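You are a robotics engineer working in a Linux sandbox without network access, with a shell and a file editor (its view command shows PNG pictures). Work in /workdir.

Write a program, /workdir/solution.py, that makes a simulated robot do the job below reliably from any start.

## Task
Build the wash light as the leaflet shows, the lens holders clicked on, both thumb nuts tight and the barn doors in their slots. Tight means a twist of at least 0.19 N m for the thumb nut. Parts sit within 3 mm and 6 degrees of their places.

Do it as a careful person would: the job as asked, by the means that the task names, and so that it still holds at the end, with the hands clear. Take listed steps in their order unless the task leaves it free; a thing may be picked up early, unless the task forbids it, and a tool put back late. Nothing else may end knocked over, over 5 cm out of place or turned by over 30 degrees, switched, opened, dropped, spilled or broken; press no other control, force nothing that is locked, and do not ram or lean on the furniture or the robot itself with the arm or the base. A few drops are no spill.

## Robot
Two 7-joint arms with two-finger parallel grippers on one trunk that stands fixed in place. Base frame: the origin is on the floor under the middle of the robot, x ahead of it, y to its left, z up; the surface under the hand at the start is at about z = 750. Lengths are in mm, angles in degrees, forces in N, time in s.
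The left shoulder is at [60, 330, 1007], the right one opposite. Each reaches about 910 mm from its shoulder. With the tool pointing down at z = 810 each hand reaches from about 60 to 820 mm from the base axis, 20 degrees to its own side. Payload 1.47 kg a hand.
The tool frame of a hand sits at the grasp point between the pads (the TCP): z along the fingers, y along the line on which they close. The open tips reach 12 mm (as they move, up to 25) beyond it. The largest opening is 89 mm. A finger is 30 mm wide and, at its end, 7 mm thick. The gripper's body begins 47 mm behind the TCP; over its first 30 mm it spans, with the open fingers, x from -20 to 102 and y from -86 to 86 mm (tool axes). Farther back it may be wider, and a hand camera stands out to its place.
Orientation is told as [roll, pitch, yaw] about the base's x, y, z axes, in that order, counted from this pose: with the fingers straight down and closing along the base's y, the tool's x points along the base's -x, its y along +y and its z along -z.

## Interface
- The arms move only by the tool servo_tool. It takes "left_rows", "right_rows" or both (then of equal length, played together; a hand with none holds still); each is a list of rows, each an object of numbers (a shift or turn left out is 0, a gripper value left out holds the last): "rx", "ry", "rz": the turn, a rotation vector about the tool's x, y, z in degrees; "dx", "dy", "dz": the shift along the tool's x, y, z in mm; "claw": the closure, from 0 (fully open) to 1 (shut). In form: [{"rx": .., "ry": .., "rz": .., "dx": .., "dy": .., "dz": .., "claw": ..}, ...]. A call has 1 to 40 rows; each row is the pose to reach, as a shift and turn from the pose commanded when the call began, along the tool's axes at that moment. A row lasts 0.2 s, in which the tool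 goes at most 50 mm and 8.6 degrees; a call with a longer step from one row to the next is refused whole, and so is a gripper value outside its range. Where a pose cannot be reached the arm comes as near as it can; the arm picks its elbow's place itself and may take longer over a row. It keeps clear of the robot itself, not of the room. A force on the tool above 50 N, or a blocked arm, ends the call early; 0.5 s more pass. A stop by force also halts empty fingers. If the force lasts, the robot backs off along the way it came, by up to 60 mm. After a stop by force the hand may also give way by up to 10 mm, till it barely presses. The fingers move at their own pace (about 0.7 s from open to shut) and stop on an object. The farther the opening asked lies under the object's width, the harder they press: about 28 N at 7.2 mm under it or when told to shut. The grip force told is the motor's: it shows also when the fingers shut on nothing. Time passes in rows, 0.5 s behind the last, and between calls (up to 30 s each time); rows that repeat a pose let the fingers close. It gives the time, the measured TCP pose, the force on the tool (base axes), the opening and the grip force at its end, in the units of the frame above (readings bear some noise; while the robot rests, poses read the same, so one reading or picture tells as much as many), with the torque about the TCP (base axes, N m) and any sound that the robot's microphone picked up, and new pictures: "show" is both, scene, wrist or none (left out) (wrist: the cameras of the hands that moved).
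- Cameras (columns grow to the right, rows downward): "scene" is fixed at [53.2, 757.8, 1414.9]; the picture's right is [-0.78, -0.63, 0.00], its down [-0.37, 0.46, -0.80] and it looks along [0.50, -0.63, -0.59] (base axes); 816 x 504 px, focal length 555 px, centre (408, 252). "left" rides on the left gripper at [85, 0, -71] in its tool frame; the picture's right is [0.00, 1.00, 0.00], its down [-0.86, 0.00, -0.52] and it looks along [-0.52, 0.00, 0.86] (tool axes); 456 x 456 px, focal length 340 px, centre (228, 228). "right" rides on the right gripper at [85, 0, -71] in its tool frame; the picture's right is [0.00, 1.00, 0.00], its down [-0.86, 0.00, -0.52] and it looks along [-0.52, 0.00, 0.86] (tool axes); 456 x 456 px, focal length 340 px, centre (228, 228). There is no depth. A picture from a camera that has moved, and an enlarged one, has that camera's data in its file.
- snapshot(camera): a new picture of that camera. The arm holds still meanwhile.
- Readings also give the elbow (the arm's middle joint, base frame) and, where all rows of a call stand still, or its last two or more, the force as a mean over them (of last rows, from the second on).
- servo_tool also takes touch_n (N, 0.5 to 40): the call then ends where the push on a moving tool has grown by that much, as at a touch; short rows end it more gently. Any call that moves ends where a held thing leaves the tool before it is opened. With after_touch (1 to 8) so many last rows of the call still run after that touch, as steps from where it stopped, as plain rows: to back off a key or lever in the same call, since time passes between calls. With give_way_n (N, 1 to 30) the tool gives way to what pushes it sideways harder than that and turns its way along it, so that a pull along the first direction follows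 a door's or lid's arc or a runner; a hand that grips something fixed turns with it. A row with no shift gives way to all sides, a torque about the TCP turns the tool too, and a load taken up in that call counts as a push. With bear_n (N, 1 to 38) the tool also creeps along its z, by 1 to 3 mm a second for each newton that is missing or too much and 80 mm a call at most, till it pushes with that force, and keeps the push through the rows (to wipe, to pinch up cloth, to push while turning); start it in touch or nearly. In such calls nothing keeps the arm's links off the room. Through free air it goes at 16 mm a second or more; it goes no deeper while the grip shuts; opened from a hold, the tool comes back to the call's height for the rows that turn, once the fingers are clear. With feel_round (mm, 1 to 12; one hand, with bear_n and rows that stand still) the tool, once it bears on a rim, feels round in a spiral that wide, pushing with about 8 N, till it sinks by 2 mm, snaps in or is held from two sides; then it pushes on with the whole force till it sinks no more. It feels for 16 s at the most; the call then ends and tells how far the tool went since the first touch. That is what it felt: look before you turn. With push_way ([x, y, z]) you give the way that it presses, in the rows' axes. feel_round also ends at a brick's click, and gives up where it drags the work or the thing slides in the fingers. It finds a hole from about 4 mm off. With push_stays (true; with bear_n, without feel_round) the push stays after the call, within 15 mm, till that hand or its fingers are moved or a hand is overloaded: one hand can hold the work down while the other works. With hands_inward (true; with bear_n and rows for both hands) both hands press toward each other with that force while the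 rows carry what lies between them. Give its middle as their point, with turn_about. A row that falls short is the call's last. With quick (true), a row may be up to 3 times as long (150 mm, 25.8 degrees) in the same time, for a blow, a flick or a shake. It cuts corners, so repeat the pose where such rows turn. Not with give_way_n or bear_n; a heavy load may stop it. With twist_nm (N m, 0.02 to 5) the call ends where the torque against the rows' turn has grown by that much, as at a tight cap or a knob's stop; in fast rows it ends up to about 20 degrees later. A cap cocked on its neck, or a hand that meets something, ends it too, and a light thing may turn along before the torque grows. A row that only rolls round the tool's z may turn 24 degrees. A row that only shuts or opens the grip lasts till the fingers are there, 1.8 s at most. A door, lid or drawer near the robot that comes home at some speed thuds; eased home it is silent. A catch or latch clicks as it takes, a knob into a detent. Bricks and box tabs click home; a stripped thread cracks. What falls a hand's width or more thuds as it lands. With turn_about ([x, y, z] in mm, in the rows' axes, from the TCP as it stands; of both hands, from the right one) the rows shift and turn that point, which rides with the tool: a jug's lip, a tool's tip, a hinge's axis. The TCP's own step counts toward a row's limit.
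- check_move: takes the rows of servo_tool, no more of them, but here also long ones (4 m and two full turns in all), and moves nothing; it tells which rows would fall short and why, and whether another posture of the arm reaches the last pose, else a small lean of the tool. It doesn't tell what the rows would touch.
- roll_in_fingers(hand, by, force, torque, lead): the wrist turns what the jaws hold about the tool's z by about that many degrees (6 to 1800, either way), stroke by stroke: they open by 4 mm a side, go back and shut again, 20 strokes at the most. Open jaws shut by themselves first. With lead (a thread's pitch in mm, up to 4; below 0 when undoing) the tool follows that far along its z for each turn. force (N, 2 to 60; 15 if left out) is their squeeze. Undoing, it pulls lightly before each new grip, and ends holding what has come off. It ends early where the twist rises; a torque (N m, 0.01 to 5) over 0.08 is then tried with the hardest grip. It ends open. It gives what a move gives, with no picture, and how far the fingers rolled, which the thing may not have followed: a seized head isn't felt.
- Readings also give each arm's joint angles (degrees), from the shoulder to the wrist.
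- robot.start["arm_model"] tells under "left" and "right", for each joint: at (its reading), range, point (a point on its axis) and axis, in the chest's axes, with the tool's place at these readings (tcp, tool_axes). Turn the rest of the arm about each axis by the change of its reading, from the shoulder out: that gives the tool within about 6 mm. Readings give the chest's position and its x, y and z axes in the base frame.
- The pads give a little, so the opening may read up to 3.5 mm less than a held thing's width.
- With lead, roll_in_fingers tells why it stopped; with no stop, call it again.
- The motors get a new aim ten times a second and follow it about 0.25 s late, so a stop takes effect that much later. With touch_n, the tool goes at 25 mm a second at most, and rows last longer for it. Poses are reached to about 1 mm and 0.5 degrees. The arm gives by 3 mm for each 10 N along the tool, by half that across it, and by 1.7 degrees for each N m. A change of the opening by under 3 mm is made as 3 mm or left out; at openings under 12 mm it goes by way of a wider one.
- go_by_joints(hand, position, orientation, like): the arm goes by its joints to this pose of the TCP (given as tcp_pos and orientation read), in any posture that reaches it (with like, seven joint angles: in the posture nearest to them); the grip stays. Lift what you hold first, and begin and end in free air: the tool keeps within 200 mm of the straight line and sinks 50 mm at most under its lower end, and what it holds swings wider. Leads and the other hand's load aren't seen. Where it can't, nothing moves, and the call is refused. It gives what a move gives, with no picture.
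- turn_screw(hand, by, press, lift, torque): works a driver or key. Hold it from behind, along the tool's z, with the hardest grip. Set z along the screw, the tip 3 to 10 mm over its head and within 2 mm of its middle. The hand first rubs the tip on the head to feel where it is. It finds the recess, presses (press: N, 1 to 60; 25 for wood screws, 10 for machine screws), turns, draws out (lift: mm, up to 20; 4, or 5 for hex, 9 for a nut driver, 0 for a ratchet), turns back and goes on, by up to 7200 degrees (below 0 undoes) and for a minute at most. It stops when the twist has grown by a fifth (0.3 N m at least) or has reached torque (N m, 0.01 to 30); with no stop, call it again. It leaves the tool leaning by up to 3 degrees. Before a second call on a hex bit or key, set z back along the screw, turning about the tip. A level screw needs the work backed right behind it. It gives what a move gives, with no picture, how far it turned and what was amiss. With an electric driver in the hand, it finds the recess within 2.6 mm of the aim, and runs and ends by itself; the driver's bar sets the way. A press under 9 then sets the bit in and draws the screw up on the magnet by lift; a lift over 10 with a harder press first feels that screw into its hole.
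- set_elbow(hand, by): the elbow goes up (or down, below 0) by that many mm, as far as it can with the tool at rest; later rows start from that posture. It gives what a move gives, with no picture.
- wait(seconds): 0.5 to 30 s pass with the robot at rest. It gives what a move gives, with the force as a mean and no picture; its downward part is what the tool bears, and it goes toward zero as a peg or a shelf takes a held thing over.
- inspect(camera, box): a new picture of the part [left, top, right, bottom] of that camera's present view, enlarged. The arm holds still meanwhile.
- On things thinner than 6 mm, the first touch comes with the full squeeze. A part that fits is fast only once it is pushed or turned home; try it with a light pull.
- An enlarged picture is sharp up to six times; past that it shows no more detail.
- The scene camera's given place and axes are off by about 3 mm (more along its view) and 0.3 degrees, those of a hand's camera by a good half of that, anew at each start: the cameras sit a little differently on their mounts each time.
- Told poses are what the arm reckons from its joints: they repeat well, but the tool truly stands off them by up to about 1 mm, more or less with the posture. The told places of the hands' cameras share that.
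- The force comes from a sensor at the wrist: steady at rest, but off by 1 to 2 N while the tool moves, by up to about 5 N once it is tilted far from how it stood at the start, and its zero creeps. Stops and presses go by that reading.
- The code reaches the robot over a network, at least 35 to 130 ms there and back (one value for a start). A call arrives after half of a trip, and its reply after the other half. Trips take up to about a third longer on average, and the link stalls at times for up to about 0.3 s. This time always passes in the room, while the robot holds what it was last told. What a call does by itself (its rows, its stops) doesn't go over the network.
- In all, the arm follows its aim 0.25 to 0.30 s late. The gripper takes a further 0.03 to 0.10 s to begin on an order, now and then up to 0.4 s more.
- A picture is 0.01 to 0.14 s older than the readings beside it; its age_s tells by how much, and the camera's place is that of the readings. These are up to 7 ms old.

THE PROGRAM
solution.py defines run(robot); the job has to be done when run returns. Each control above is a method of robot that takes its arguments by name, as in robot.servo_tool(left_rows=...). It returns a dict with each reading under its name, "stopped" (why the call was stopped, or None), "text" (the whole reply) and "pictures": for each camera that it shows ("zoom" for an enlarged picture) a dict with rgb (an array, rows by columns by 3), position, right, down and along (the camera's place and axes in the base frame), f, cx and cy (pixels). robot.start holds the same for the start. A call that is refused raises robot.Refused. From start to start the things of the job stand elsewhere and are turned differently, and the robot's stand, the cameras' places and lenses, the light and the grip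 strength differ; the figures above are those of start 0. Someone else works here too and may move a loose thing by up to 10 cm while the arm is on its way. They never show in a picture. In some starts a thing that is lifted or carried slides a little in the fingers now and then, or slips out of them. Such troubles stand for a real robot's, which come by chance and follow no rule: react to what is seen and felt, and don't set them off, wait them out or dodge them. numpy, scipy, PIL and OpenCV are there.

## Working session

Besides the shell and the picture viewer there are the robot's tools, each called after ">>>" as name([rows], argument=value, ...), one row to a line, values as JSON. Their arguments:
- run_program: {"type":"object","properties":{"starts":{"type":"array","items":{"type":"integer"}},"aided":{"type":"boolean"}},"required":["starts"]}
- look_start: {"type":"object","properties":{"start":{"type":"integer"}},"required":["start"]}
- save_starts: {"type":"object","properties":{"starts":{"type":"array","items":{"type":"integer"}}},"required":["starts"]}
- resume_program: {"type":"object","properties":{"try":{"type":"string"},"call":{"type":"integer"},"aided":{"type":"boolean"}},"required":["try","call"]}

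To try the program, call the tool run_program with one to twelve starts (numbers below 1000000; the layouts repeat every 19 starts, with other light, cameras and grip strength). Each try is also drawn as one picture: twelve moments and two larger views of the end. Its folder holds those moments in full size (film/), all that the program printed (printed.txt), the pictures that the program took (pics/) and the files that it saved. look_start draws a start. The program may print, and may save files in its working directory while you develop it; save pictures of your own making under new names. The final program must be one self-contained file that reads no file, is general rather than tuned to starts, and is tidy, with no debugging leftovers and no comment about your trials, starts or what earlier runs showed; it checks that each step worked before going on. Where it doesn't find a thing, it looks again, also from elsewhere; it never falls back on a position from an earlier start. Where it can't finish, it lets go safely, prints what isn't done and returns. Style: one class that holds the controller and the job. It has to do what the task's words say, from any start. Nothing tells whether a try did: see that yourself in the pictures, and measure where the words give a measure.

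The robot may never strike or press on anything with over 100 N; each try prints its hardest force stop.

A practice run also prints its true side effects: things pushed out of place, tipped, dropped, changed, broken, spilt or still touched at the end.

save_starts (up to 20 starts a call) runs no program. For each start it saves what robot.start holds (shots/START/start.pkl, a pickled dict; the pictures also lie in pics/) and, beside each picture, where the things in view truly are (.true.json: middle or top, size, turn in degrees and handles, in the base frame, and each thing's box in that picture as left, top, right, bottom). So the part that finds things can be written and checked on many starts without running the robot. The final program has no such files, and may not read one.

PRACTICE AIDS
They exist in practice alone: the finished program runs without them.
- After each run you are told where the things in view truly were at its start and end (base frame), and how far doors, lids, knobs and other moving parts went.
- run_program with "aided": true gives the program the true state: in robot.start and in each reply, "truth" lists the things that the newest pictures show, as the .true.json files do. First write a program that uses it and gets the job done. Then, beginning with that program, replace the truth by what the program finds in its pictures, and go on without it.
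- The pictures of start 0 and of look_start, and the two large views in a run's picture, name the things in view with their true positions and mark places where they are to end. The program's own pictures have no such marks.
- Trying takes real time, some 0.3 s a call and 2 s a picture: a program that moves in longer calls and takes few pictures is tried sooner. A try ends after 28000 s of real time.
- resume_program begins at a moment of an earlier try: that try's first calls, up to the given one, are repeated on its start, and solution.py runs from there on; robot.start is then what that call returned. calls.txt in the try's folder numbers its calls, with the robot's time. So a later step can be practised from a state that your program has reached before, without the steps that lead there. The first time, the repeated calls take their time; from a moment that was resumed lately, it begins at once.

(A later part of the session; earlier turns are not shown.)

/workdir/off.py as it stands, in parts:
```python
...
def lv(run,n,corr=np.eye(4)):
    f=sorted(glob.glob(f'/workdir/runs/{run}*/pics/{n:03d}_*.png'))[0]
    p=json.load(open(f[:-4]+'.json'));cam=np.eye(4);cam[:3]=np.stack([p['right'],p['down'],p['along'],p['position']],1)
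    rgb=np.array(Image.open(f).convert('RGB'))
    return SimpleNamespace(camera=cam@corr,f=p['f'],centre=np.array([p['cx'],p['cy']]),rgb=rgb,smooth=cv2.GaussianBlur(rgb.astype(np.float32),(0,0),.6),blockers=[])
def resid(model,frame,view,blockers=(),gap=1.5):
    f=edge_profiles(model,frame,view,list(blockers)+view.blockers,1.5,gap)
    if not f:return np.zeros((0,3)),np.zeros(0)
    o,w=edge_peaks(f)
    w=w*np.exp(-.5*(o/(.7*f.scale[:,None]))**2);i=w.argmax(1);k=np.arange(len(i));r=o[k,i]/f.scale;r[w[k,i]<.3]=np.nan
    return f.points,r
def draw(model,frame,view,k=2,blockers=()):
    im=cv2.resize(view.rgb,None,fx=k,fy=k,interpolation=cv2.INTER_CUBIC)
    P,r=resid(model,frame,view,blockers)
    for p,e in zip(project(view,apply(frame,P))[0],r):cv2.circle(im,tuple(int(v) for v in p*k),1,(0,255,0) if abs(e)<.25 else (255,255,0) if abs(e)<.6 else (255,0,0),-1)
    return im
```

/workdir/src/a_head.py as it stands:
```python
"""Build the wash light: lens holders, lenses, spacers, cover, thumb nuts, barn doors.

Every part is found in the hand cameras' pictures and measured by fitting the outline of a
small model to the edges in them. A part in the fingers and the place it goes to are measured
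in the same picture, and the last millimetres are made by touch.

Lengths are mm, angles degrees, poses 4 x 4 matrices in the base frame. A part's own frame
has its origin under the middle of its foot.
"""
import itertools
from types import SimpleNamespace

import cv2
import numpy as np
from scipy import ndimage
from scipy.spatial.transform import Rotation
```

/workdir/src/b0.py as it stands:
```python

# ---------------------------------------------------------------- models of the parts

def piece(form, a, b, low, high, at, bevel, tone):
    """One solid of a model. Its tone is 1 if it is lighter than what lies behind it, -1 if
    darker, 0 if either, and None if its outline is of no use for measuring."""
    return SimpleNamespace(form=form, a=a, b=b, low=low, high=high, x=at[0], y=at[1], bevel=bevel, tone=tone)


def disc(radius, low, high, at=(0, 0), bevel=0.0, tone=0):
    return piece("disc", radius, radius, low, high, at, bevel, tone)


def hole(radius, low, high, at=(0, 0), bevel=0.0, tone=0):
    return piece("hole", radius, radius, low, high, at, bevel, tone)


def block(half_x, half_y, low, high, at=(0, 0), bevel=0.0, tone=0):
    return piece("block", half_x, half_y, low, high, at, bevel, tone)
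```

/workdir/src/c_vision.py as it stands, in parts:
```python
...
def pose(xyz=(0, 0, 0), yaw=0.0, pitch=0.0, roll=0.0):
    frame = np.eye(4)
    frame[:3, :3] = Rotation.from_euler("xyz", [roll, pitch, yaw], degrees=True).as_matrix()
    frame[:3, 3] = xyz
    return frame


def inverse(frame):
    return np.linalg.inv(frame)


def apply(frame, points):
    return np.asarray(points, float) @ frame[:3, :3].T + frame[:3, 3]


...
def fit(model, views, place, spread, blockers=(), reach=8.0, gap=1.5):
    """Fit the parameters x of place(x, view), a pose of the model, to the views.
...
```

View /workdir/pics/a.png

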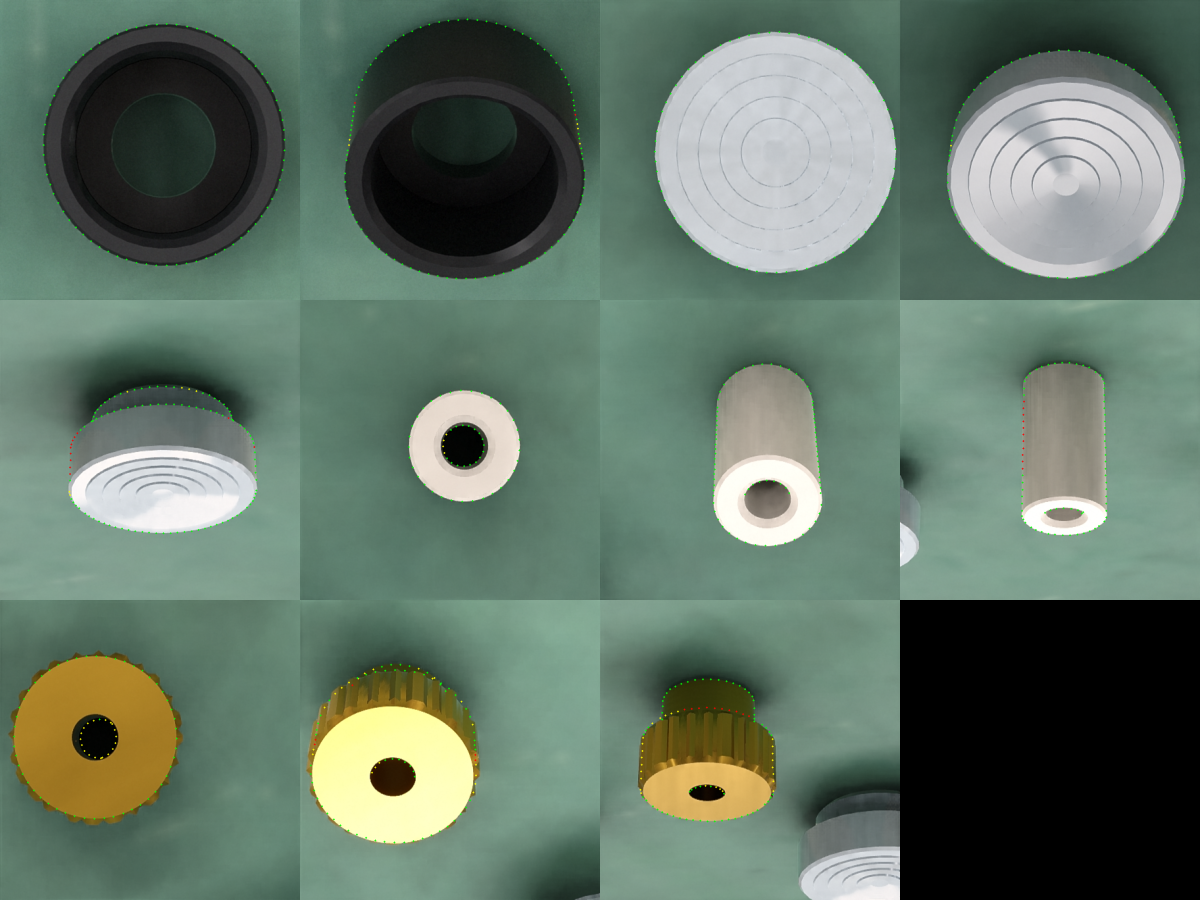

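```bash
cd /workdir && cat > geo5.py <<'E'
from off import *
corr=pose([-1.5,-1.5,0],0,0,0)
V=[lv('003',n) for n in(54,56,59)]
def RACK(a=45,b=80,h=14,H=25,bv=1.2):return [block(a,b,0,h,bevel=bv)]+[block(24,6,h,H,(0,y),tone=None) for y in(-60,-20,20,60)]
def DOOR(L,z0=11.5,top=72):return [block(20,2,0,z0,tone=-1),block(L,2.5,z0,z0+5,bevel=1.4,tone=-1),block(L,1,z0+3,top,tone=-1)]
base=lambda x:pose(np.array([631,-208,750])+x[:3],-68+x[3])
def doors(fr):return [(DOOR(L),fr@pose([0,y,14])) for L,y in((46,-60),(46,-20),(79,20),(79,60))]
m=RACK();fr=base(np.zeros(4))
for v in V:
    r=fit(m,[v],lambda x,v:base(x),[3,3,1,2],doors(fr));P,e=resid(m,r.frame,v,doors(r.frame));print(r.x,r.support,[np.nanmedian(e[k]).round(2) for k in(P[:,0]>43,P[:,0]<-43,P[:,1]>78,P[:,1]<-78)])
r=fit(m,V,lambda x,v:base(x),[3,3,1,2],doors(fr));fr=r.frame;print(r.x)
ims=[draw(m,fr,v,1,doors(fr)) for v in V];ims2=[]
D=doors(fr)
for v in V:
    im=v.rgb
    for i,(dm,df) in enumerate(D):
        bl=[(m,fr)]+D[:i]+D[i+1:]
        r=fit(dm,[v],lambda x,v:df@pose(x[:3],0,0,x[3]),[1,.5,1,2],bl);P,e=resid(dm,r.frame,v,bl)
        print(i,r.x,round(r.support,2),[np.nanmedian(e[k]).round(2) for k in(P[:,2]>71.9,(P[:,2]>17)&(P[:,2]<71),(P[:,2]<17)&(abs(P[:,0])<dm[1].a-2),(P[:,2]<17)&(abs(P[:,0])>dm[1].a-2))])
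        w=SimpleNamespace(**vars(v));w.rgb=im;im=draw(dm,r.frame,w,1,bl)
    ims2.append(im)
Image.fromarray(np.vstack([np.hstack(ims),np.hstack(ims2)])).save('pics/a.png')
E
python3 geo5.py 2>&1 | grep -v -i -e warn -e nanmedian | sed 's/np.float64//g'
```

```text
  return np.nanmean(a, axis, out=out, keepdims=keepdims)
[ 1.15 -0.34  0.04  0.21] 0.9411764705882353 [(0.01), (0.01), (nan), (0.01)]
[ 2.24 -1.37  0.13  0.3 ] 0.9415204678362573 [(0.0), (-0.01), (nan), (-0.03)]
[-0.1   0.24 -0.17  0.03] 1.0 [(-0.01), (0.01), (nan), (nan)]
[ 0.76 -0.42  2.18 -0.24]
0 [-0.38 -0.56 -0.58  2.71] 0.59 [(-0.0), (-0.04), (-0.03), (-0.65)]
1 [ 0.84  0.85  1.39 -1.2 ] 0.58 [(0.04), (-0.28), (-0.12), (-0.21)]
2 [ 0.84 -0.11 -0.4   1.43] 0.56 [(0.01), (-0.38), (-0.19), (nan)]
3 [ 0.66 -0.06 -0.34  1.56] 0.53 [(0.0), (-0.24), (nan), (nan)]
0 [ 0.94 -1.25  1.39 -1.1 ] 0.46 [(-0.04), (-0.87), (0.02), (-0.12)]
1 [ 1.13 -1.05  0.6  -0.39] 0.49 [(-0.03), (-0.67), (0.23), (-0.08)]
2 [-0.5   0.11 -0.18  0.21] 0.48 [(0.21), (-1.08), (0.01), (-0.85)]
3 [-0.38  0.25  0.08  0.67] 0.47 [(0.16), (-1.11), (-0.16), (-1.63)]
0 [-0.72 -0.01 -0.94  3.93] 0.33 [(0.04), (-0.78), (-0.13), (0.06)]
1 [-0.   -0.17 -1.18  3.7 ] 0.39 [(-0.01), (nan), (nan), (nan)]
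2 [1.34 0.03 0.16 4.07] 0.58 [(-0.04), (0.0), (0.34), (nan)]
3 [-1.64  0.07 -2.28 -0.53] 0.81 [(-0.03), (-0.19), (nan), (nan)]
```

View /workdir/pics/a.png

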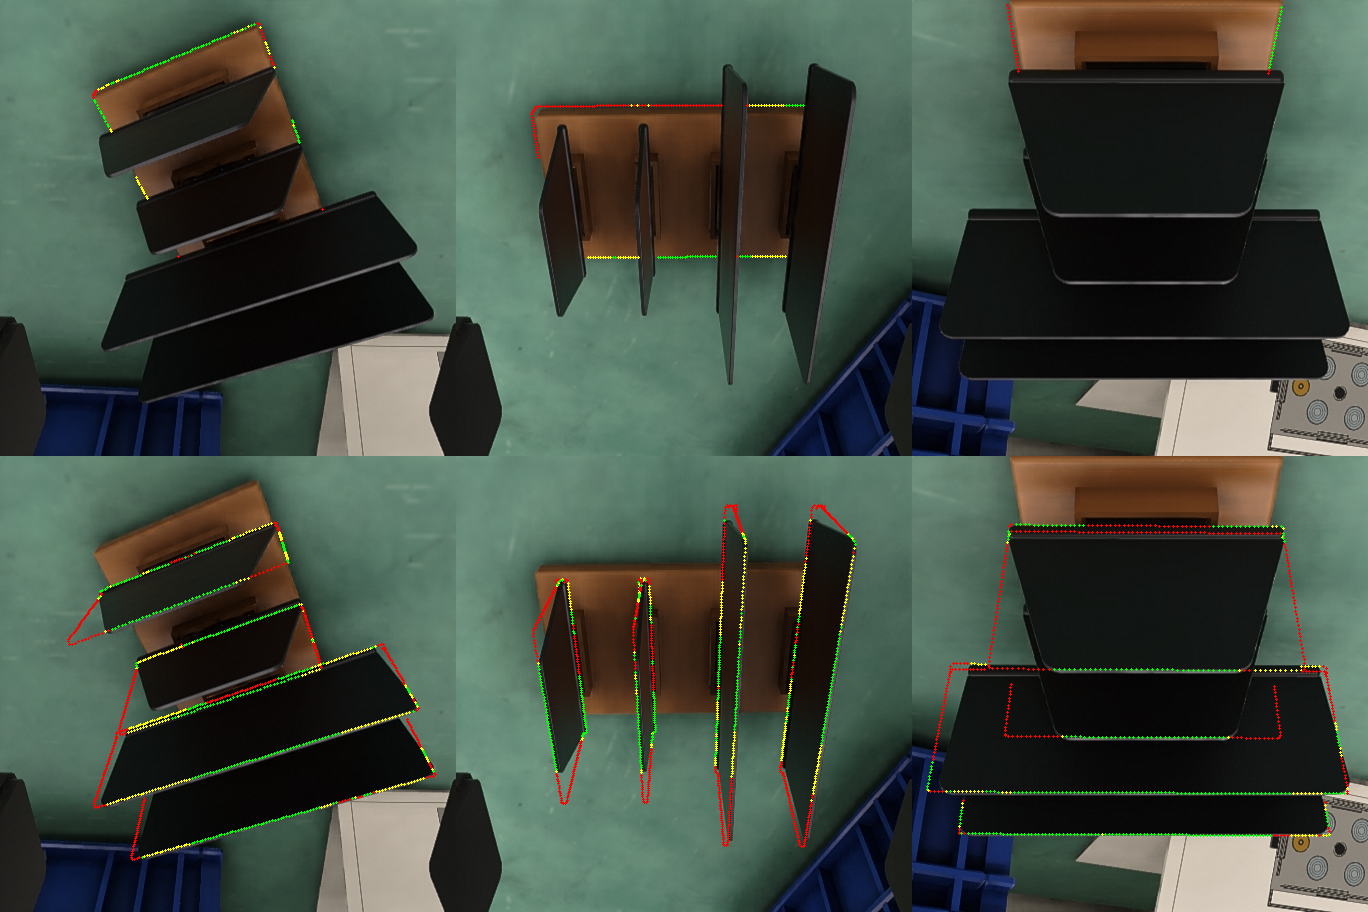

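```bash
cd /workdir && cat > geo6.py <<'E'
from off import *
v=lv('003',59);fr=pose([630.9,-207.76,749.83],-67.97)
for y,pts in ((-60,[(1009,78),(1284,78),(1031,170),(1261,170),(1040,205),(1253,205),(1146,217),(1146,70)]),(20,[(968,215),(1319,215),(950,285),(1337,285),(941,325),(1348,325),(1000,339),(1000,209)])):
    for u in pts:
        d=v.camera[:3,:3]@np.r_[(np.array(u)-[912,0]-v.centre)/v.f,1];I=inverse(fr);o=apply(I,v.camera[:3,3]);d=I[:3,:3]@d
        print(y,u,o+d*(y-o[1])/d[1]-[0,0,14])
E
python3 geo6.py
```

```text
-60 (1009, 78) [ 46.31 -60.    15.34]
-60 (1284, 78) [-46.67 -60.    14.78]
-60 (1031, 170) [ 35.75 -60.    54.61]
-60 (1261, 170) [-35.53 -60.    54.24]
-60 (1040, 205) [ 31.99 -60.    67.89]
-60 (1253, 205) [-32.   -60.    67.58]
-60 (1146, 217) [  0.18 -60.    72.11]
-60 (1146, 70) [  0.03 -60.    11.29]
20 (968, 215) [74.44 20.   16.37]
20 (1319, 215) [-74.13  20.    15.65]
20 (950, 285) [77.37 20.   50.3 ]
20 (1337, 285) [-77.03  20.    49.64]
20 (941, 325) [78.4  20.   67.99]
20 (1348, 325) [-78.81  20.    67.36]
20 (1000, 339) [55.05 20.   73.83]
20 (1000, 209) [61.24 20.   13.2 ]
```

```bash
cd /workdir && ls -la && ls src && cat src/a_head.py src/b0.py src/c_vision.py
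```

```text
total 84
drwxr-xr-x  7 agent agent 4096 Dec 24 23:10 .
drwxr-xr-x 22 root  root  4096 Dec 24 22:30 ..
-rw-r--r--  1 agent agent 1767 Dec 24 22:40 dev0.py
-rw-r--r--  1 agent agent 3795 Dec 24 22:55 dev1.py
-rw-r--r--  1 agent agent 2209 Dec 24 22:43 geo1.py
-rw-r--r--  1 agent agent 1570 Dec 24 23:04 geo2.py
-rw-r--r--  1 agent agent 1990 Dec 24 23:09 geo3.py
-rw-r--r--  1 agent agent 2003 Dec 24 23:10 geo4.py
-rw-r--r--  1 agent agent 1423 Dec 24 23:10 geo5.py
-rw-r--r--  1 agent agent  460 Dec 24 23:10 geo6.py
-rw-r--r--  1 agent agent  718 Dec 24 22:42 mont.py
-rw-r--r--  1 agent agent  661 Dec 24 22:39 montage.py
-rw-r--r--  1 agent agent 1308 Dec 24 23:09 off.py
drwxr-xr-x  2 agent agent 4096 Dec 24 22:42 pics
drwxr-xr-x  8 agent agent 4096 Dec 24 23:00 runs
drwxr-xr-x 21 agent agent 4096 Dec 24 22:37 shots
-rw-r--r--  1 agent agent 5661 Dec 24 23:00 solution.py
drwxr-xr-x  2 agent agent 4096 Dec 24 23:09 src
drwxr-xr-x  3 agent agent 4096 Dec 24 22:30 start0
-rw-r--r--  1 agent agent 1429 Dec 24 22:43 vt.py
a_head.py
b0.py
c_vision.py
"""Build the wash light: lens holders, lenses, spacers, cover, thumb nuts, barn doors.

Every part is found in the hand cameras' pictures and measured by fitting the outline of a
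small model to the edges in them. A part in the fingers and the place it goes to are measured
in the same picture, and the last millimetres are made by touch.

Lengths are mm, angles degrees, poses 4 x 4 matrices in the base frame. A part's own frame
has its origin under the middle of its foot.
"""
import itertools
from types import SimpleNamespace

import cv2
import numpy as np
from scipy import ndimage
from scipy.spatial.transform import Rotation


# ---------------------------------------------------------------- models of the parts

def piece(form, a, b, low, high, at, bevel, tone):
    """One solid of a model. Its tone is 1 if it is lighter than what lies behind it, -1 if
    darker, 0 if either, and None if its outline is of no use for measuring."""
    return SimpleNamespace(form=form, a=a, b=b, low=low, high=high, x=at[0], y=at[1], bevel=bevel, tone=tone)


def disc(radius, low, high, at=(0, 0), bevel=0.0, tone=0):
    return piece("disc", radius, radius, low, high, at, bevel, tone)


def hole(radius, low, high, at=(0, 0), bevel=0.0, tone=0):
    return piece("hole", radius, radius, low, high, at, bevel, tone)


def block(half_x, half_y, low, high, at=(0, 0), bevel=0.0, tone=0):
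    return piece("block", half_x, half_y, low, high, at, bevel, tone)


# ---------------------------------------------------------------- poses and pictures

def pose(xyz=(0, 0, 0), yaw=0.0, pitch=0.0, roll=0.0):
    frame = np.eye(4)
    frame[:3, :3] = Rotation.from_euler("xyz", [roll, pitch, yaw], degrees=True).as_matrix()
    frame[:3, 3] = xyz
    return frame


def inverse(frame):
    return np.linalg.inv(frame)


def apply(frame, points):
    return np.asarray(points, float) @ frame[:3, :3].T + frame[:3, 3]


def shifted(frame, xyz):
    return pose(xyz) @ frame


def heading(frame):
    """The turn of a frame about the vertical, taken from its y axis."""
    return np.degrees(np.arctan2(-frame[0, 1], frame[1, 1]))


def slant(frame):
    return np.degrees(np.arccos(np.clip(frame[2, 2], -1, 1)))


def wrap(angle, period=360.0):
    return (angle + period / 2) % period - period / 2


def apart(a, b):
    """Level distance between two points."""
    return float(np.hypot(a[0] - b[0], a[1] - b[1]))


def project(view, points):
    """Pixel (column, row) and depth of points of the base frame."""
    local = apply(inverse(view.camera), points)
    depth = np.maximum(local[..., 2], 1e-3)
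    return local[..., :2] / depth[..., None] * view.f + view.centre, depth


def sample(image, pixels, blend=cv2.INTER_LINEAR):
    grid = np.clip(pixels - 0.5, -9999, 9999).astype(np.float32)
    return cv2.remap(image, grid[..., 0], grid[..., 1], blend, borderMode=cv2.BORDER_CONSTANT)


# ---------------------------------------------------------------- fitting models to edges

def filled(model, points, margin=-0.3):
    """Which points (in the model's frame) lie in its material, grown by the margin."""
    inside = np.zeros(points.shape[:-1], bool)
    for piece in model:
        x, y, z = points[..., 0] - piece.x, points[..., 1] - piece.y, points[..., 2]
        if piece.form == "hole":
            inside &= ~((x * x + y * y < (piece.a - margin) ** 2) & (z > piece.low - 1) & (z < piece.high + 1))
            continue
        grow = margin - piece.bevel / 2
        level = (z > piece.low - grow) & (z < piece.high + grow)
        if piece.form == "disc":
            inside |= level & (x * x + y * y < (piece.a + grow) ** 2)
        else:
            inside |= level & (abs(x) < piece.a + grow) & (abs(y) < piece.b + grow)
    return inside


def perimeter(piece, gap):
    """Points round a piece's plan, and the level normals that point out of the material."""
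    if piece.form == "block":
        points, normals = [], []
        for nx, ny in ((1, 0), (0, 1), (-1, 0), (0, -1)):
            out, along = (piece.a, piece.b) if nx else (piece.b, piece.a)
            count = max(2, int(2 * along / gap))
            run = (np.arange(count) + 0.5) / count * 2 * along - along
            points.append(np.c_[nx * out - ny * run, ny * out + nx * run])
            normals.append(np.tile([nx, ny], (count, 1)))
        return np.vstack(points) + [piece.x, piece.y], np.vstack(normals).astype(float)
    angle = np.linspace(0, 2 * np.pi, max(20, int(2 * np.pi * piece.a / gap)), endpoint=False)
    radial = np.c_[np.cos(angle), np.sin(angle)]
    return radial * piece.a + [piece.x, piece.y], -radial if piece.form == "hole" else radial


def upright_edges(piece, eye):
    """Where the walls of a piece turn away from the eye: (point, normal) in plan."""
    middle = np.array([piece.x, piece.y])
    to_eye = eye[:2] - middle
    if piece.form == "disc" and np.hypot(*to_eye) > piece.a + 3:
        base, spread = np.arctan2(to_eye[1], to_eye[0]), np.arccos(piece.a / np.hypot(*to_eye))
        normals = [np.array([np.cos(a), np.sin(a)]) for a in (base - spread, base + spread)]
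        return [(middle + piece.a * n, n) for n in normals]
    if piece.form == "block":
        corners = [np.array(s) * [piece.a, piece.b] for s in itertools.product((1, -1), repeat=2)]
        return [(middle + c, np.sign(c)) for c in corners if np.prod((to_eye - c) * np.sign(c)) < 0]
    return []


def outline(model, eye, gap):
    """Points on the model's silhouette: rows of place, tangent, outward normal and tone."""
    rows = [np.zeros((0, 10))]
    for piece in (p for p in model if p.tone is not None):
        plan, normal = perimeter(piece, gap)
        zero, bevel = np.zeros((len(plan), 1)), piece.bevel
        profile = [(bevel, piece.low, -90, -45), (0, piece.low + bevel, -45, 0),
                   (0, piece.high - bevel, 0, 45), (bevel, piece.high, 45, 90)]
        for inset, z, *slopes in profile:
            place = np.c_[plan - inset * normal, zero + z]
            faces = [np.c_[normal * np.cos(s), zero + np.sin(s)] for s in np.radians(slopes)]
            seen = [np.sum(face * (eye - place), 1) > 0 for face in faces]
            row = np.c_[place, -normal[:, 1], normal[:, 0], zero, faces[0] + faces[1], zero + piece.tone]
            rows.append(row[seen[0] != seen[1]])
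        for point, out in upright_edges(piece, eye):
            for z in np.arange(piece.low + bevel + 1, piece.high - bevel - 0.9, gap):
                rows.append([[*point, z, 0, 0, 1, *out, 0, piece.tone]])
    return np.vstack(rows)


def edge_profiles(model, frame, view, blockers, reach, gap):
    """The visible outline points and, across each, how strong an edge the picture has."""
    eye = apply(inverse(frame), view.camera[:3, 3])
    rows = outline(model, eye, gap)
    pixels, depth = project(view, apply(frame, rows[:, :3]))
    keep = (pixels > 4).all(1) & (pixels < np.array(view.rgb.shape[1::-1]) - 4).all(1)
    rows, pixels, depth = rows[keep], pixels[keep], depth[keep]
    way = eye - rows[:, :3]
    way /= np.linalg.norm(way, axis=1, keepdims=True)
    sight = rows[:, None, :3] + way[:, None] * np.arange(1, 120, 1.3)[:, None]
    hidden = filled(model, sight).any(1)
    for other, other_frame in blockers:
        hidden |= filled(other, apply(inverse(other_frame) @ frame, sight), 0.5).any(1)
    tangent = project(view, apply(frame, rows[:, :3] + 0.1 * rows[:, 3:6]))[0] - pixels
    outward = project(view, apply(frame, rows[:, :3] + 0.1 * rows[:, 6:9]))[0] - pixels
    length = np.linalg.norm(tangent, axis=1)
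    keep = ~hidden & (length * depth / view.f > 0.02)
    if keep.sum() < 3:
        return None
    rows, pixels, scale = rows[keep], pixels[keep], view.f / depth[keep]
    tangent = tangent[keep] / length[keep, None]
    normal = tangent[:, ::-1] * [1, -1]
    normal *= np.where(np.sum(normal * outward[keep], 1) < 0, -1, 1)[:, None]
    span = int(2 * min(reach * np.median(scale), 70)) + 8
    across = pixels[:, None] + normal[:, None] * (np.arange(-span, span + 1) / 2)[:, None]
    colour = sum(sample(view.smooth, across + side * tangent[:, None]) for side in (-1, 0, 1)) / 3
    slope = ndimage.gaussian_filter1d(colour, 1.3, axis=1, order=1) * 2
    strength = np.linalg.norm(slope, axis=2)
    strength[slope.sum(2) * rows[:, 9:] > 0] = 0
    strength[~((across > 2) & (across < np.array(view.rgb.shape[1::-1]) - 2)).all(2)] = 0
    contrast = strength / (2.5 + 0.03 * np.linalg.norm(colour, axis=2))
    return SimpleNamespace(points=rows[:, :3], pixels=pixels, normal=normal, scale=scale,
                           strength=strength, contrast=contrast, span=span)


def edge_peaks(found):
    """Offsets (pixels) of the edges across each outline point, and their weights."""
    before, here, after = found.strength[:, :-2], found.strength[:, 1:-1], found.strength[:, 2:]
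    peak = (here > before) & (here >= after) & (found.contrast[:, 1:-1] > 1)
    fine = 0.5 * (before - after) / np.minimum(before - 2 * here + after, -1e-6)
    offset = (np.arange(1, 2 * found.span) - found.span + np.clip(fine, -0.5, 0.5)) / 2
    return offset, peak * np.minimum(found.contrast[:, 1:-1], 8)


def coarse_step(sets, spread):
    """The change of the parameters that lays the most outline points on edges."""
    rng = np.random.default_rng(0)
    best = np.zeros((1, len(spread)))
    for width, blur, count in ((1.0, 1.6, 2500), (0.3, 0.8, 1200), (0.1, 0.4, 600)):
        tries = best[rng.integers(len(best), size=count)] + rng.normal(size=(count, len(spread))) * spread * width
        tries = np.vstack([best, tries])
        score = np.zeros(len(tries))
        for found in sets:
            merit = np.clip(found.contrast - 0.6, 0, 2.5)
            size = max(1, int(2 * blur * np.median(found.scale)))
            merit = ndimage.uniform_filter1d(ndimage.maximum_filter1d(merit, size, axis=1), size + 1, axis=1)
            some = np.arange(0, len(merit), 1 + len(merit) // 250)
            index = np.clip(np.rint(2 * tries @ found.slope[some].T).astype(int) + found.span, 0, 2 * found.span)
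            score += merit[some, index].mean(1) * len(merit)
        score *= 1 - 0.01 * np.sum((tries / spread) ** 2, 1)
        best = tries[np.argsort(-score)[:12]]
    return best[0]


def fit(model, views, place, spread, blockers=(), reach=8.0, gap=1.5):
    """Fit the parameters x of place(x, view), a pose of the model, to the views.

    x is expected to be zero within spread. The result's support is the share of the visible
    outline that lies on an edge, and its error the uncertainty that is left of x.
    """
    spread = np.array(spread, float)
    x = np.zeros(len(spread))
    result = SimpleNamespace(x=x, frame=place(x, views[0]), support=0.0, count=0, error=spread)
    for coarse, width in ((True, reach), (False, 2.5), (False, 1.5)):
        sets = []
        for view in views:
            frame = place(x, view)
            found = edge_profiles(model, frame, view, list(blockers) + view.blockers, width, gap)
            if found:
                moved = [project(view, apply(place(x + 0.01 * e, view), found.points))[0] for e in np.eye(len(x))]
                found.slope = np.stack([np.sum((m - found.pixels) * found.normal, 1) * 100 for m in moved], 1)
                found.offset, found.weight = edge_peaks(found)
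                sets.append(found)
        if not sets:
            return result
        step = coarse_step(sets, spread) if coarse else np.zeros(len(x))
        for tolerance in (0.8, 0.6, 0.45, 0.35, 0.3):
            matrix, vector = np.diag(spread ** -2.0), -(x + step) / spread ** 2
            hits = []
            for found in sets:
                miss = found.offset - (found.slope @ step)[:, None]
                allowed = np.maximum(tolerance * found.scale, 2.0 * tolerance)[:, None]
                weight = found.weight * np.exp(-0.5 * (miss / allowed) ** 2)
                chosen = np.arange(len(miss)), weight.argmax(1)
                hits.append((weight[chosen] > 0) & (abs(miss[chosen]) < 1.6 * allowed[:, 0]))
                trust = np.minimum(found.weight[chosen], 3) / 3 * np.exp(-0.5 * (miss[chosen] / allowed[:, 0]) ** 2)
                matrix = matrix + (found.slope.T * trust) @ found.slope
                vector = vector + (found.slope.T * trust) @ miss[chosen]
            step = step + np.linalg.solve(matrix, vector)
        x = x + step
    hits = np.concatenate(hits)
    return SimpleNamespace(x=x, frame=place(x, views[0]), support=float(hits.mean()), count=int(hits.sum()),
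                           error=np.sqrt(np.diag(np.linalg.inv(matrix))))
```

```bash
cd /workdir && cat off.py mont.py dev1.py && cat solution.py | head -150
```

```text
import json,glob
from PIL import Image
src=''.join(open('/workdir/src/'+f).read() for f in('a_head.py','b0.py','c_vision.py'))
exec(src)
np.set_printoptions(precision=2,suppress=True,linewidth=200)
def lv(run,n,corr=np.eye(4)):
    f=sorted(glob.glob(f'/workdir/runs/{run}*/pics/{n:03d}_*.png'))[0]
    p=json.load(open(f[:-4]+'.json'));cam=np.eye(4);cam[:3]=np.stack([p['right'],p['down'],p['along'],p['position']],1)
    rgb=np.array(Image.open(f).convert('RGB'))
    return SimpleNamespace(camera=cam@corr,f=p['f'],centre=np.array([p['cx'],p['cy']]),rgb=rgb,smooth=cv2.GaussianBlur(rgb.astype(np.float32),(0,0),.6),blockers=[])
def resid(model,frame,view,blockers=(),gap=1.5):
    f=edge_profiles(model,frame,view,list(blockers)+view.blockers,1.5,gap)
    if not f:return np.zeros((0,3)),np.zeros(0)
    o,w=edge_peaks(f)
    w=w*np.exp(-.5*(o/(.7*f.scale[:,None]))**2);i=w.argmax(1);k=np.arange(len(i));r=o[k,i]/f.scale;r[w[k,i]<.3]=np.nan
    return f.points,r
def draw(model,frame,view,k=2,blockers=()):
    im=cv2.resize(view.rgb,None,fx=k,fy=k,interpolation=cv2.INTER_CUBIC)
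    P,r=resid(model,frame,view,blockers)
    for p,e in zip(project(view,apply(frame,P))[0],r):cv2.circle(im,tuple(int(v) for v in p*k),1,(0,255,0) if abs(e)<.25 else (255,255,0) if abs(e)<.6 else (255,0,0),-1)
    return im
import sys,glob,os
from PIL import Image, ImageDraw
def mont(files,out,cols=3,size=None):
    ims=[Image.open(f).convert('RGB') for f in files]
    if size: ims=[im.resize((size,size*im.size[1]//im.size[0])) for im in ims]
    w=max(i.size[0] for i in ims);h=max(i.size[1] for i in ims)
    W=Image.new('RGB',(w*cols,h*((len(ims)+cols-1)//cols)))
    for i,(f,im) in enumerate(zip(files,ims)):
        ImageDraw.Draw(im).text((4,4),os.path.basename(f),fill=(255,0,0));W.paste(im,((i%cols)*w,(i//cols)*h))
    W.save(out)
if __name__=='__main__':
    run,out,cols=sys.argv[1:4]
    fs=[]
    for n in sys.argv[4:]: fs+=sorted(glob.glob(f'runs/{run}*/pics/{int(n):03d}_*.png'))
    mont(fs,'pics/'+out+'.png',int(cols))
import numpy as np, pickle, time
from scipy.spatial.transform import Rotation as Rot
np.set_printoptions(precision=2,suppress=True,linewidth=200)
R0=np.diag([-1.,1,-1])
def ori(yaw,pitch=0,roll=0): return Rot.from_euler('xyz',[roll,pitch,yaw],degrees=True).as_matrix()@R0
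CAMP=np.array([85.,0,-71]);CAMA=np.array([-.516,0,.8565])
def claw(w): return float(np.clip(np.interp(w,[0,17.8,36,48.6,61.9,88.9],[1,.8,.6,.45,.3,0]),0,1))
STD=('clock','text','stopped','pictures','truth','chest position','chest axes','arm_model')
class D:
    def __init__(s,robot):
        s.r=robot;s.st=dict(robot.start);s.n=0;s.dirty={'left':False,'right':False};s.cmd={h:s.pose(h) for h in('left','right')}
    def call(s,name,**k):
        o=getattr(s.r,name)(**k);s.st.update(o);s.n+=1;return o
    def show(s,o,h,tag=''):
        extra=[l for l in o['text'].split('\n') if not (l.split(':')[0].split('_',1)[-1] in ('tcp_pos','orientation','wrist_force','ft_torque','grip_width','grip_force','joint angles','elbow','mean force') or l.startswith(('clock','chest','left joints allow','right joints allow','stops so far')))]
        print(s.n,tag,o[h+'_tcp_pos'],o[h+'_orientation'],'F',o[h+'_wrist_force'],'T',o[h+'_ft_torque'],'w',o[h+'_grip_width'],o[h+'_grip_force'],' '.join(extra).replace('the commanded pose now lies on the row\'s line, as far along as the tool got','').replace('the force on the tool changed by as much as was asked','TOUCH'))
    def pose(s,h):
        o=s.st[h+'_orientation'];return np.array(s.st[h+'_tcp_pos']),ori(o[2],o[1],o[0])
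    def move(s,h,p=None,R=None,step=45,w=None,v=False,n=1,**k):
        p0,Ra=s.cmd[h];R=Ra if R is None else R;p=p0 if p is None else np.array(p,float)
        d=Ra.T@(p-p0);rv=Rot.from_matrix(Ra.T@R).as_rotvec(degrees=True)
        n=int(max(n,np.ceil(np.linalg.norm(d)/step),np.ceil(np.linalg.norm(rv)/8)))
        rows=[dict(zip(('dx','dy','dz','rx','ry','rz'),map(float,np.r_[d,rv]*(i+1)/n))) for i in range(n)]
        if w is not None:
            for r in rows:r['claw']=claw(w)
        o=s.call('servo_tool',**{h+'_rows':rows},**k)
        q,Q=s.pose(h)
        if 'bear_n' in k or 'give_way_n' in k:s.cmd[h]=(q,Q);s.dirty[h]=True
        elif o['stopped']:
            e=p-p0;s.cmd[h]=(p0+e*np.clip((q-p0)@e/max(e@e,1e-9),0,1),R)
        else:
            s.cmd[h]=(p,R)
            if np.linalg.norm(d)>8 and np.linalg.norm(o[h+'_wrist_force'])<3:
                a=1 if s.dirty[h] else .3;s.dirty[h]=False
                s.cmd[h]=(p+a*(q-p),R@Rot.from_rotvec(a*Rot.from_matrix(R.T@Q).as_rotvec()).as_matrix())
        if v or o['stopped'] or 'sound' in o['text'] or 'heard' in o['text']:s.show(o,h,v or '')
        return o
    def dz(s,h,z,**k):return s.move(h,s.cmd[h][0]+[0,0,z],**k)
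    def look(s,h,t,dist,yaw,pitch=0):
        R=ori(yaw,pitch);p=np.array(t)-R@(CAMP+dist*CAMA)
        s.move(h,p,R)
    def zoom(s,h,w,c=(228,228),tag=''):
        o=s.call('inspect',camera=h,box=[c[0]-w/2,c[1]-w/2,c[0]+w/2,c[1]+w/2])
        return o['pictures']['zoom']
    def true(s,name,near,h):
        o=s.call('snapshot',camera=h)
        return min((t for t in o['truth'] if name in t['name']),key=lambda t:np.linalg.norm(np.array(t['centre'][:2])-near[:2]))
    def pick(s,h,name,xy,z,yaw,w,up=900):
        s.move(h,[*xy,up+20],ori(yaw),w=w);s.move(h,[*xy,up],ori(yaw))
        if name:xy=s.true(name,xy,h)['centre'][:2]
        s.move(h,[*xy,z+40],ori(yaw));s.move(h,[*xy,z],ori(yaw),step=15);s.move(h,w=0,v='grip');s.move(h,[*xy,up],ori(yaw))
    def tr(s,name,h):
        t=s.true(name,s.pose(h)[0],h);print('   truth',t['centre'],t['size'],t['yaw'],t['tilt'],t['foot_top_z'])
C=np.array([473.98,92.19]);a=np.radians(95.3);u=np.array([np.cos(a),np.sin(a)]);v=np.array([-u[1],u[0]])
L=[C+29*(i*u+j*v) for i,j in((1,1),(-1,1),(1,-1),(-1,-1))]
import numpy as np, pickle, time
from scipy.spatial.transform import Rotation as Rot
np.set_printoptions(precision=2,suppress=True,linewidth=200)
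R0=np.diag([-1.,1,-1])
def ori(yaw,pitch=0,roll=0): return Rot.from_euler('xyz',[roll,pitch,yaw],degrees=True).as_matrix()@R0
CAMP=np.array([85.,0,-71]);CAMA=np.array([-.516,0,.8565])
def claw(w): return float(np.clip(np.interp(w,[0,17.8,36,48.6,61.9,88.9],[1,.8,.6,.45,.3,0]),0,1))
STD=('clock','text','stopped','pictures','truth','chest position','chest axes','arm_model')
class D:
    def __init__(s,robot):
        s.r=robot;s.st=dict(robot.start);s.n=0;s.dirty={'left':False,'right':False};s.cmd={h:s.pose(h) for h in('left','right')}
    def call(s,name,**k):
        o=getattr(s.r,name)(**k);s.st.update(o);s.n+=1;return o
    def show(s,o,h,tag=''):
        extra=[l for l in o['text'].split('\n') if not (l.split(':')[0].split('_',1)[-1] in ('tcp_pos','orientation','wrist_force','ft_torque','grip_width','grip_force','joint angles','elbow','mean force') or l.startswith(('clock','chest','left joints allow','right joints allow','stops so far')))]
        print(s.n,tag,o[h+'_tcp_pos'],o[h+'_orientation'],'F',o[h+'_wrist_force'],'T',o[h+'_ft_torque'],'w',o[h+'_grip_width'],o[h+'_grip_force'],' '.join(extra).replace('the commanded pose now lies on the row\'s line, as far along as the tool got','').replace('the force on the tool changed by as much as was asked','TOUCH'))
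    def pose(s,h):
        o=s.st[h+'_orientation'];return np.array(s.st[h+'_tcp_pos']),ori(o[2],o[1],o[0])
    def move(s,h,p=None,R=None,step=45,w=None,v=False,n=1,**k):
        p0,Ra=s.cmd[h];R=Ra if R is None else R;p=p0 if p is None else np.array(p,float)
        d=Ra.T@(p-p0);rv=Rot.from_matrix(Ra.T@R).as_rotvec(degrees=True)
        n=int(max(n,np.ceil(np.linalg.norm(d)/step),np.ceil(np.linalg.norm(rv)/8)))
        rows=[dict(zip(('dx','dy','dz','rx','ry','rz'),map(float,np.r_[d,rv]*(i+1)/n))) for i in range(n)]
        if w is not None:
            for r in rows:r['claw']=claw(w)
        o=s.call('servo_tool',**{h+'_rows':rows},**k)
        q,Q=s.pose(h)
        if 'bear_n' in k or 'give_way_n' in k:s.cmd[h]=(q,Q);s.dirty[h]=True
        elif o['stopped']:
            e=p-p0;s.cmd[h]=(p0+e*np.clip((q-p0)@e/max(e@e,1e-9),0,1),R)
        else:
            s.cmd[h]=(p,R)
            if np.linalg.norm(d)>8 and np.linalg.norm(o[h+'_wrist_force'])<3:
                a=1 if s.dirty[h] else .3;s.dirty[h]=False
                s.cmd[h]=(p+a*(q-p),R@Rot.from_rotvec(a*Rot.from_matrix(R.T@Q).as_rotvec()).as_matrix())
        if v or o['stopped'] or 'sound' in o['text'] or 'heard' in o['text']:s.show(o,h,v or '')
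        return o
    def dz(s,h,z,**k):return s.move(h,s.cmd[h][0]+[0,0,z],**k)
    def look(s,h,t,dist,yaw,pitch=0):
        R=ori(yaw,pitch);p=np.array(t)-R@(CAMP+dist*CAMA)
        s.move(h,p,R)
    def zoom(s,h,w,c=(228,228),tag=''):
        o=s.call('inspect',camera=h,box=[c[0]-w/2,c[1]-w/2,c[0]+w/2,c[1]+w/2])
        return o['pictures']['zoom']
    def true(s,name,near,h):
        o=s.call('snapshot',camera=h)
        return min((t for t in o['truth'] if name in t['name']),key=lambda t:np.linalg.norm(np.array(t['centre'][:2])-near[:2]))
    def pick(s,h,name,xy,z,yaw,w,up=900):
        s.move(h,[*xy,up+20],ori(yaw),w=w);s.move(h,[*xy,up],ori(yaw))
        if name:xy=s.true(name,xy,h)['centre'][:2]
        s.move(h,[*xy,z+40],ori(yaw));s.move(h,[*xy,z],ori(yaw),step=15);s.move(h,w=0,v='grip');s.move(h,[*xy,up],ori(yaw))
    def tr(s,name,h):
        t=s.true(name,s.pose(h)[0],h);print('   truth',t['centre'],t['size'],t['yaw'],t['tilt'],t['foot_top_z'])
C=np.array([473.98,92.19]);a=np.radians(95.3);u=np.array([np.cos(a),np.sin(a)]);v=np.array([-u[1],u[0]])
L=[C+29*(i*u+j*v) for i,j in((1,1),(-1,1),(1,-1),(-1,-1))]
def run(robot):
    d=D(robot);h='right'
    seen={}
    def dump(o):
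        for t in o['truth']:
            if t['name'] not in seen: seen[t['name']]=t;print(t)
    d.move('left',[330,300,1050],ori(40))
    d.pick(h,'door',(573,-232),835,-68,24,up=930)
    d.zoom(h,456);d.zoom(h,200,(228,260))
    d.move(h,[480,-130,960],ori(-180+0.01));
    d.tr('door',h)
    d.look('left',[480,-130,920],250,-10+0,0);
    d.move('left',[440,120,1000],ori(-20+0,-20,-50));
    dump(d.call('snapshot',camera='left'))
    dump(d.call('snapshot',camera='scene'))
    def zs(P,w):
        p=robot.start['pictures']['scene'];e=np.array(P)-p['position'];z=e@p['along'];c=(408+p['f']*(e@p['right'])/z,252+p['f']*(e@p['down'])/z)
        d.call('inspect',camera='scene',box=[c[0]-w*.8,c[1]-w*.5,c[0]+w*.8,c[1]+w*.5])
    d.move('left',[330,500,1050],ori(60))
    zs([480,-130,920],84)
    d.move(h,[480,-130,960],ori(-140));zs([480,-130,920],84)
    d.move(h,[480,-130,960],ori(-50));zs([480,-130,920],84)
    d.move(h,[330,-400,1000],ori(-60))
    h='left'
    d.look(h,[601,320,790],200,94,31)
    p=d.call('snapshot',camera=h)['pictures'][h]
    def zh(P,w):
        e=np.array(P)-p['position'];z=e@p['along'];c=(228+p['f']*(e@p['right'])/z,228+p['f']*(e@p['down'])/z);d.zoom(h,w,c)
    a=np.radians(94);uu=np.array([np.cos(a),np.sin(a),0]);vv=np.array([-uu[1],uu[0],0]);Cc=np.array([602.4,321,790])
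    for off in (87*uu,58*vv):
        d.look(h,Cc+off,170,94,31);d.zoom(h,130)
        d.look(h,Cc+off,170,94,0);d.zoom(h,130)
        d.look(h,Cc+off,170,184,0);d.zoom(h,130)
    d.pick(h,'front',(601,320),812,94,40,up=900)
    d.zoom(h,456);d.tr('front',h);d.show(d.call('wait',seconds=1),h,'w')
    d.move(h,[601,320,900],ori(184));d.zoom(h,456);d.tr('front',h)
    d.move(h,[520,250,1080],ori(94,-60));zs([560,250,1050],200)
    d.move(h,[601,320,900],ori(94));d.tr('front',h)
```

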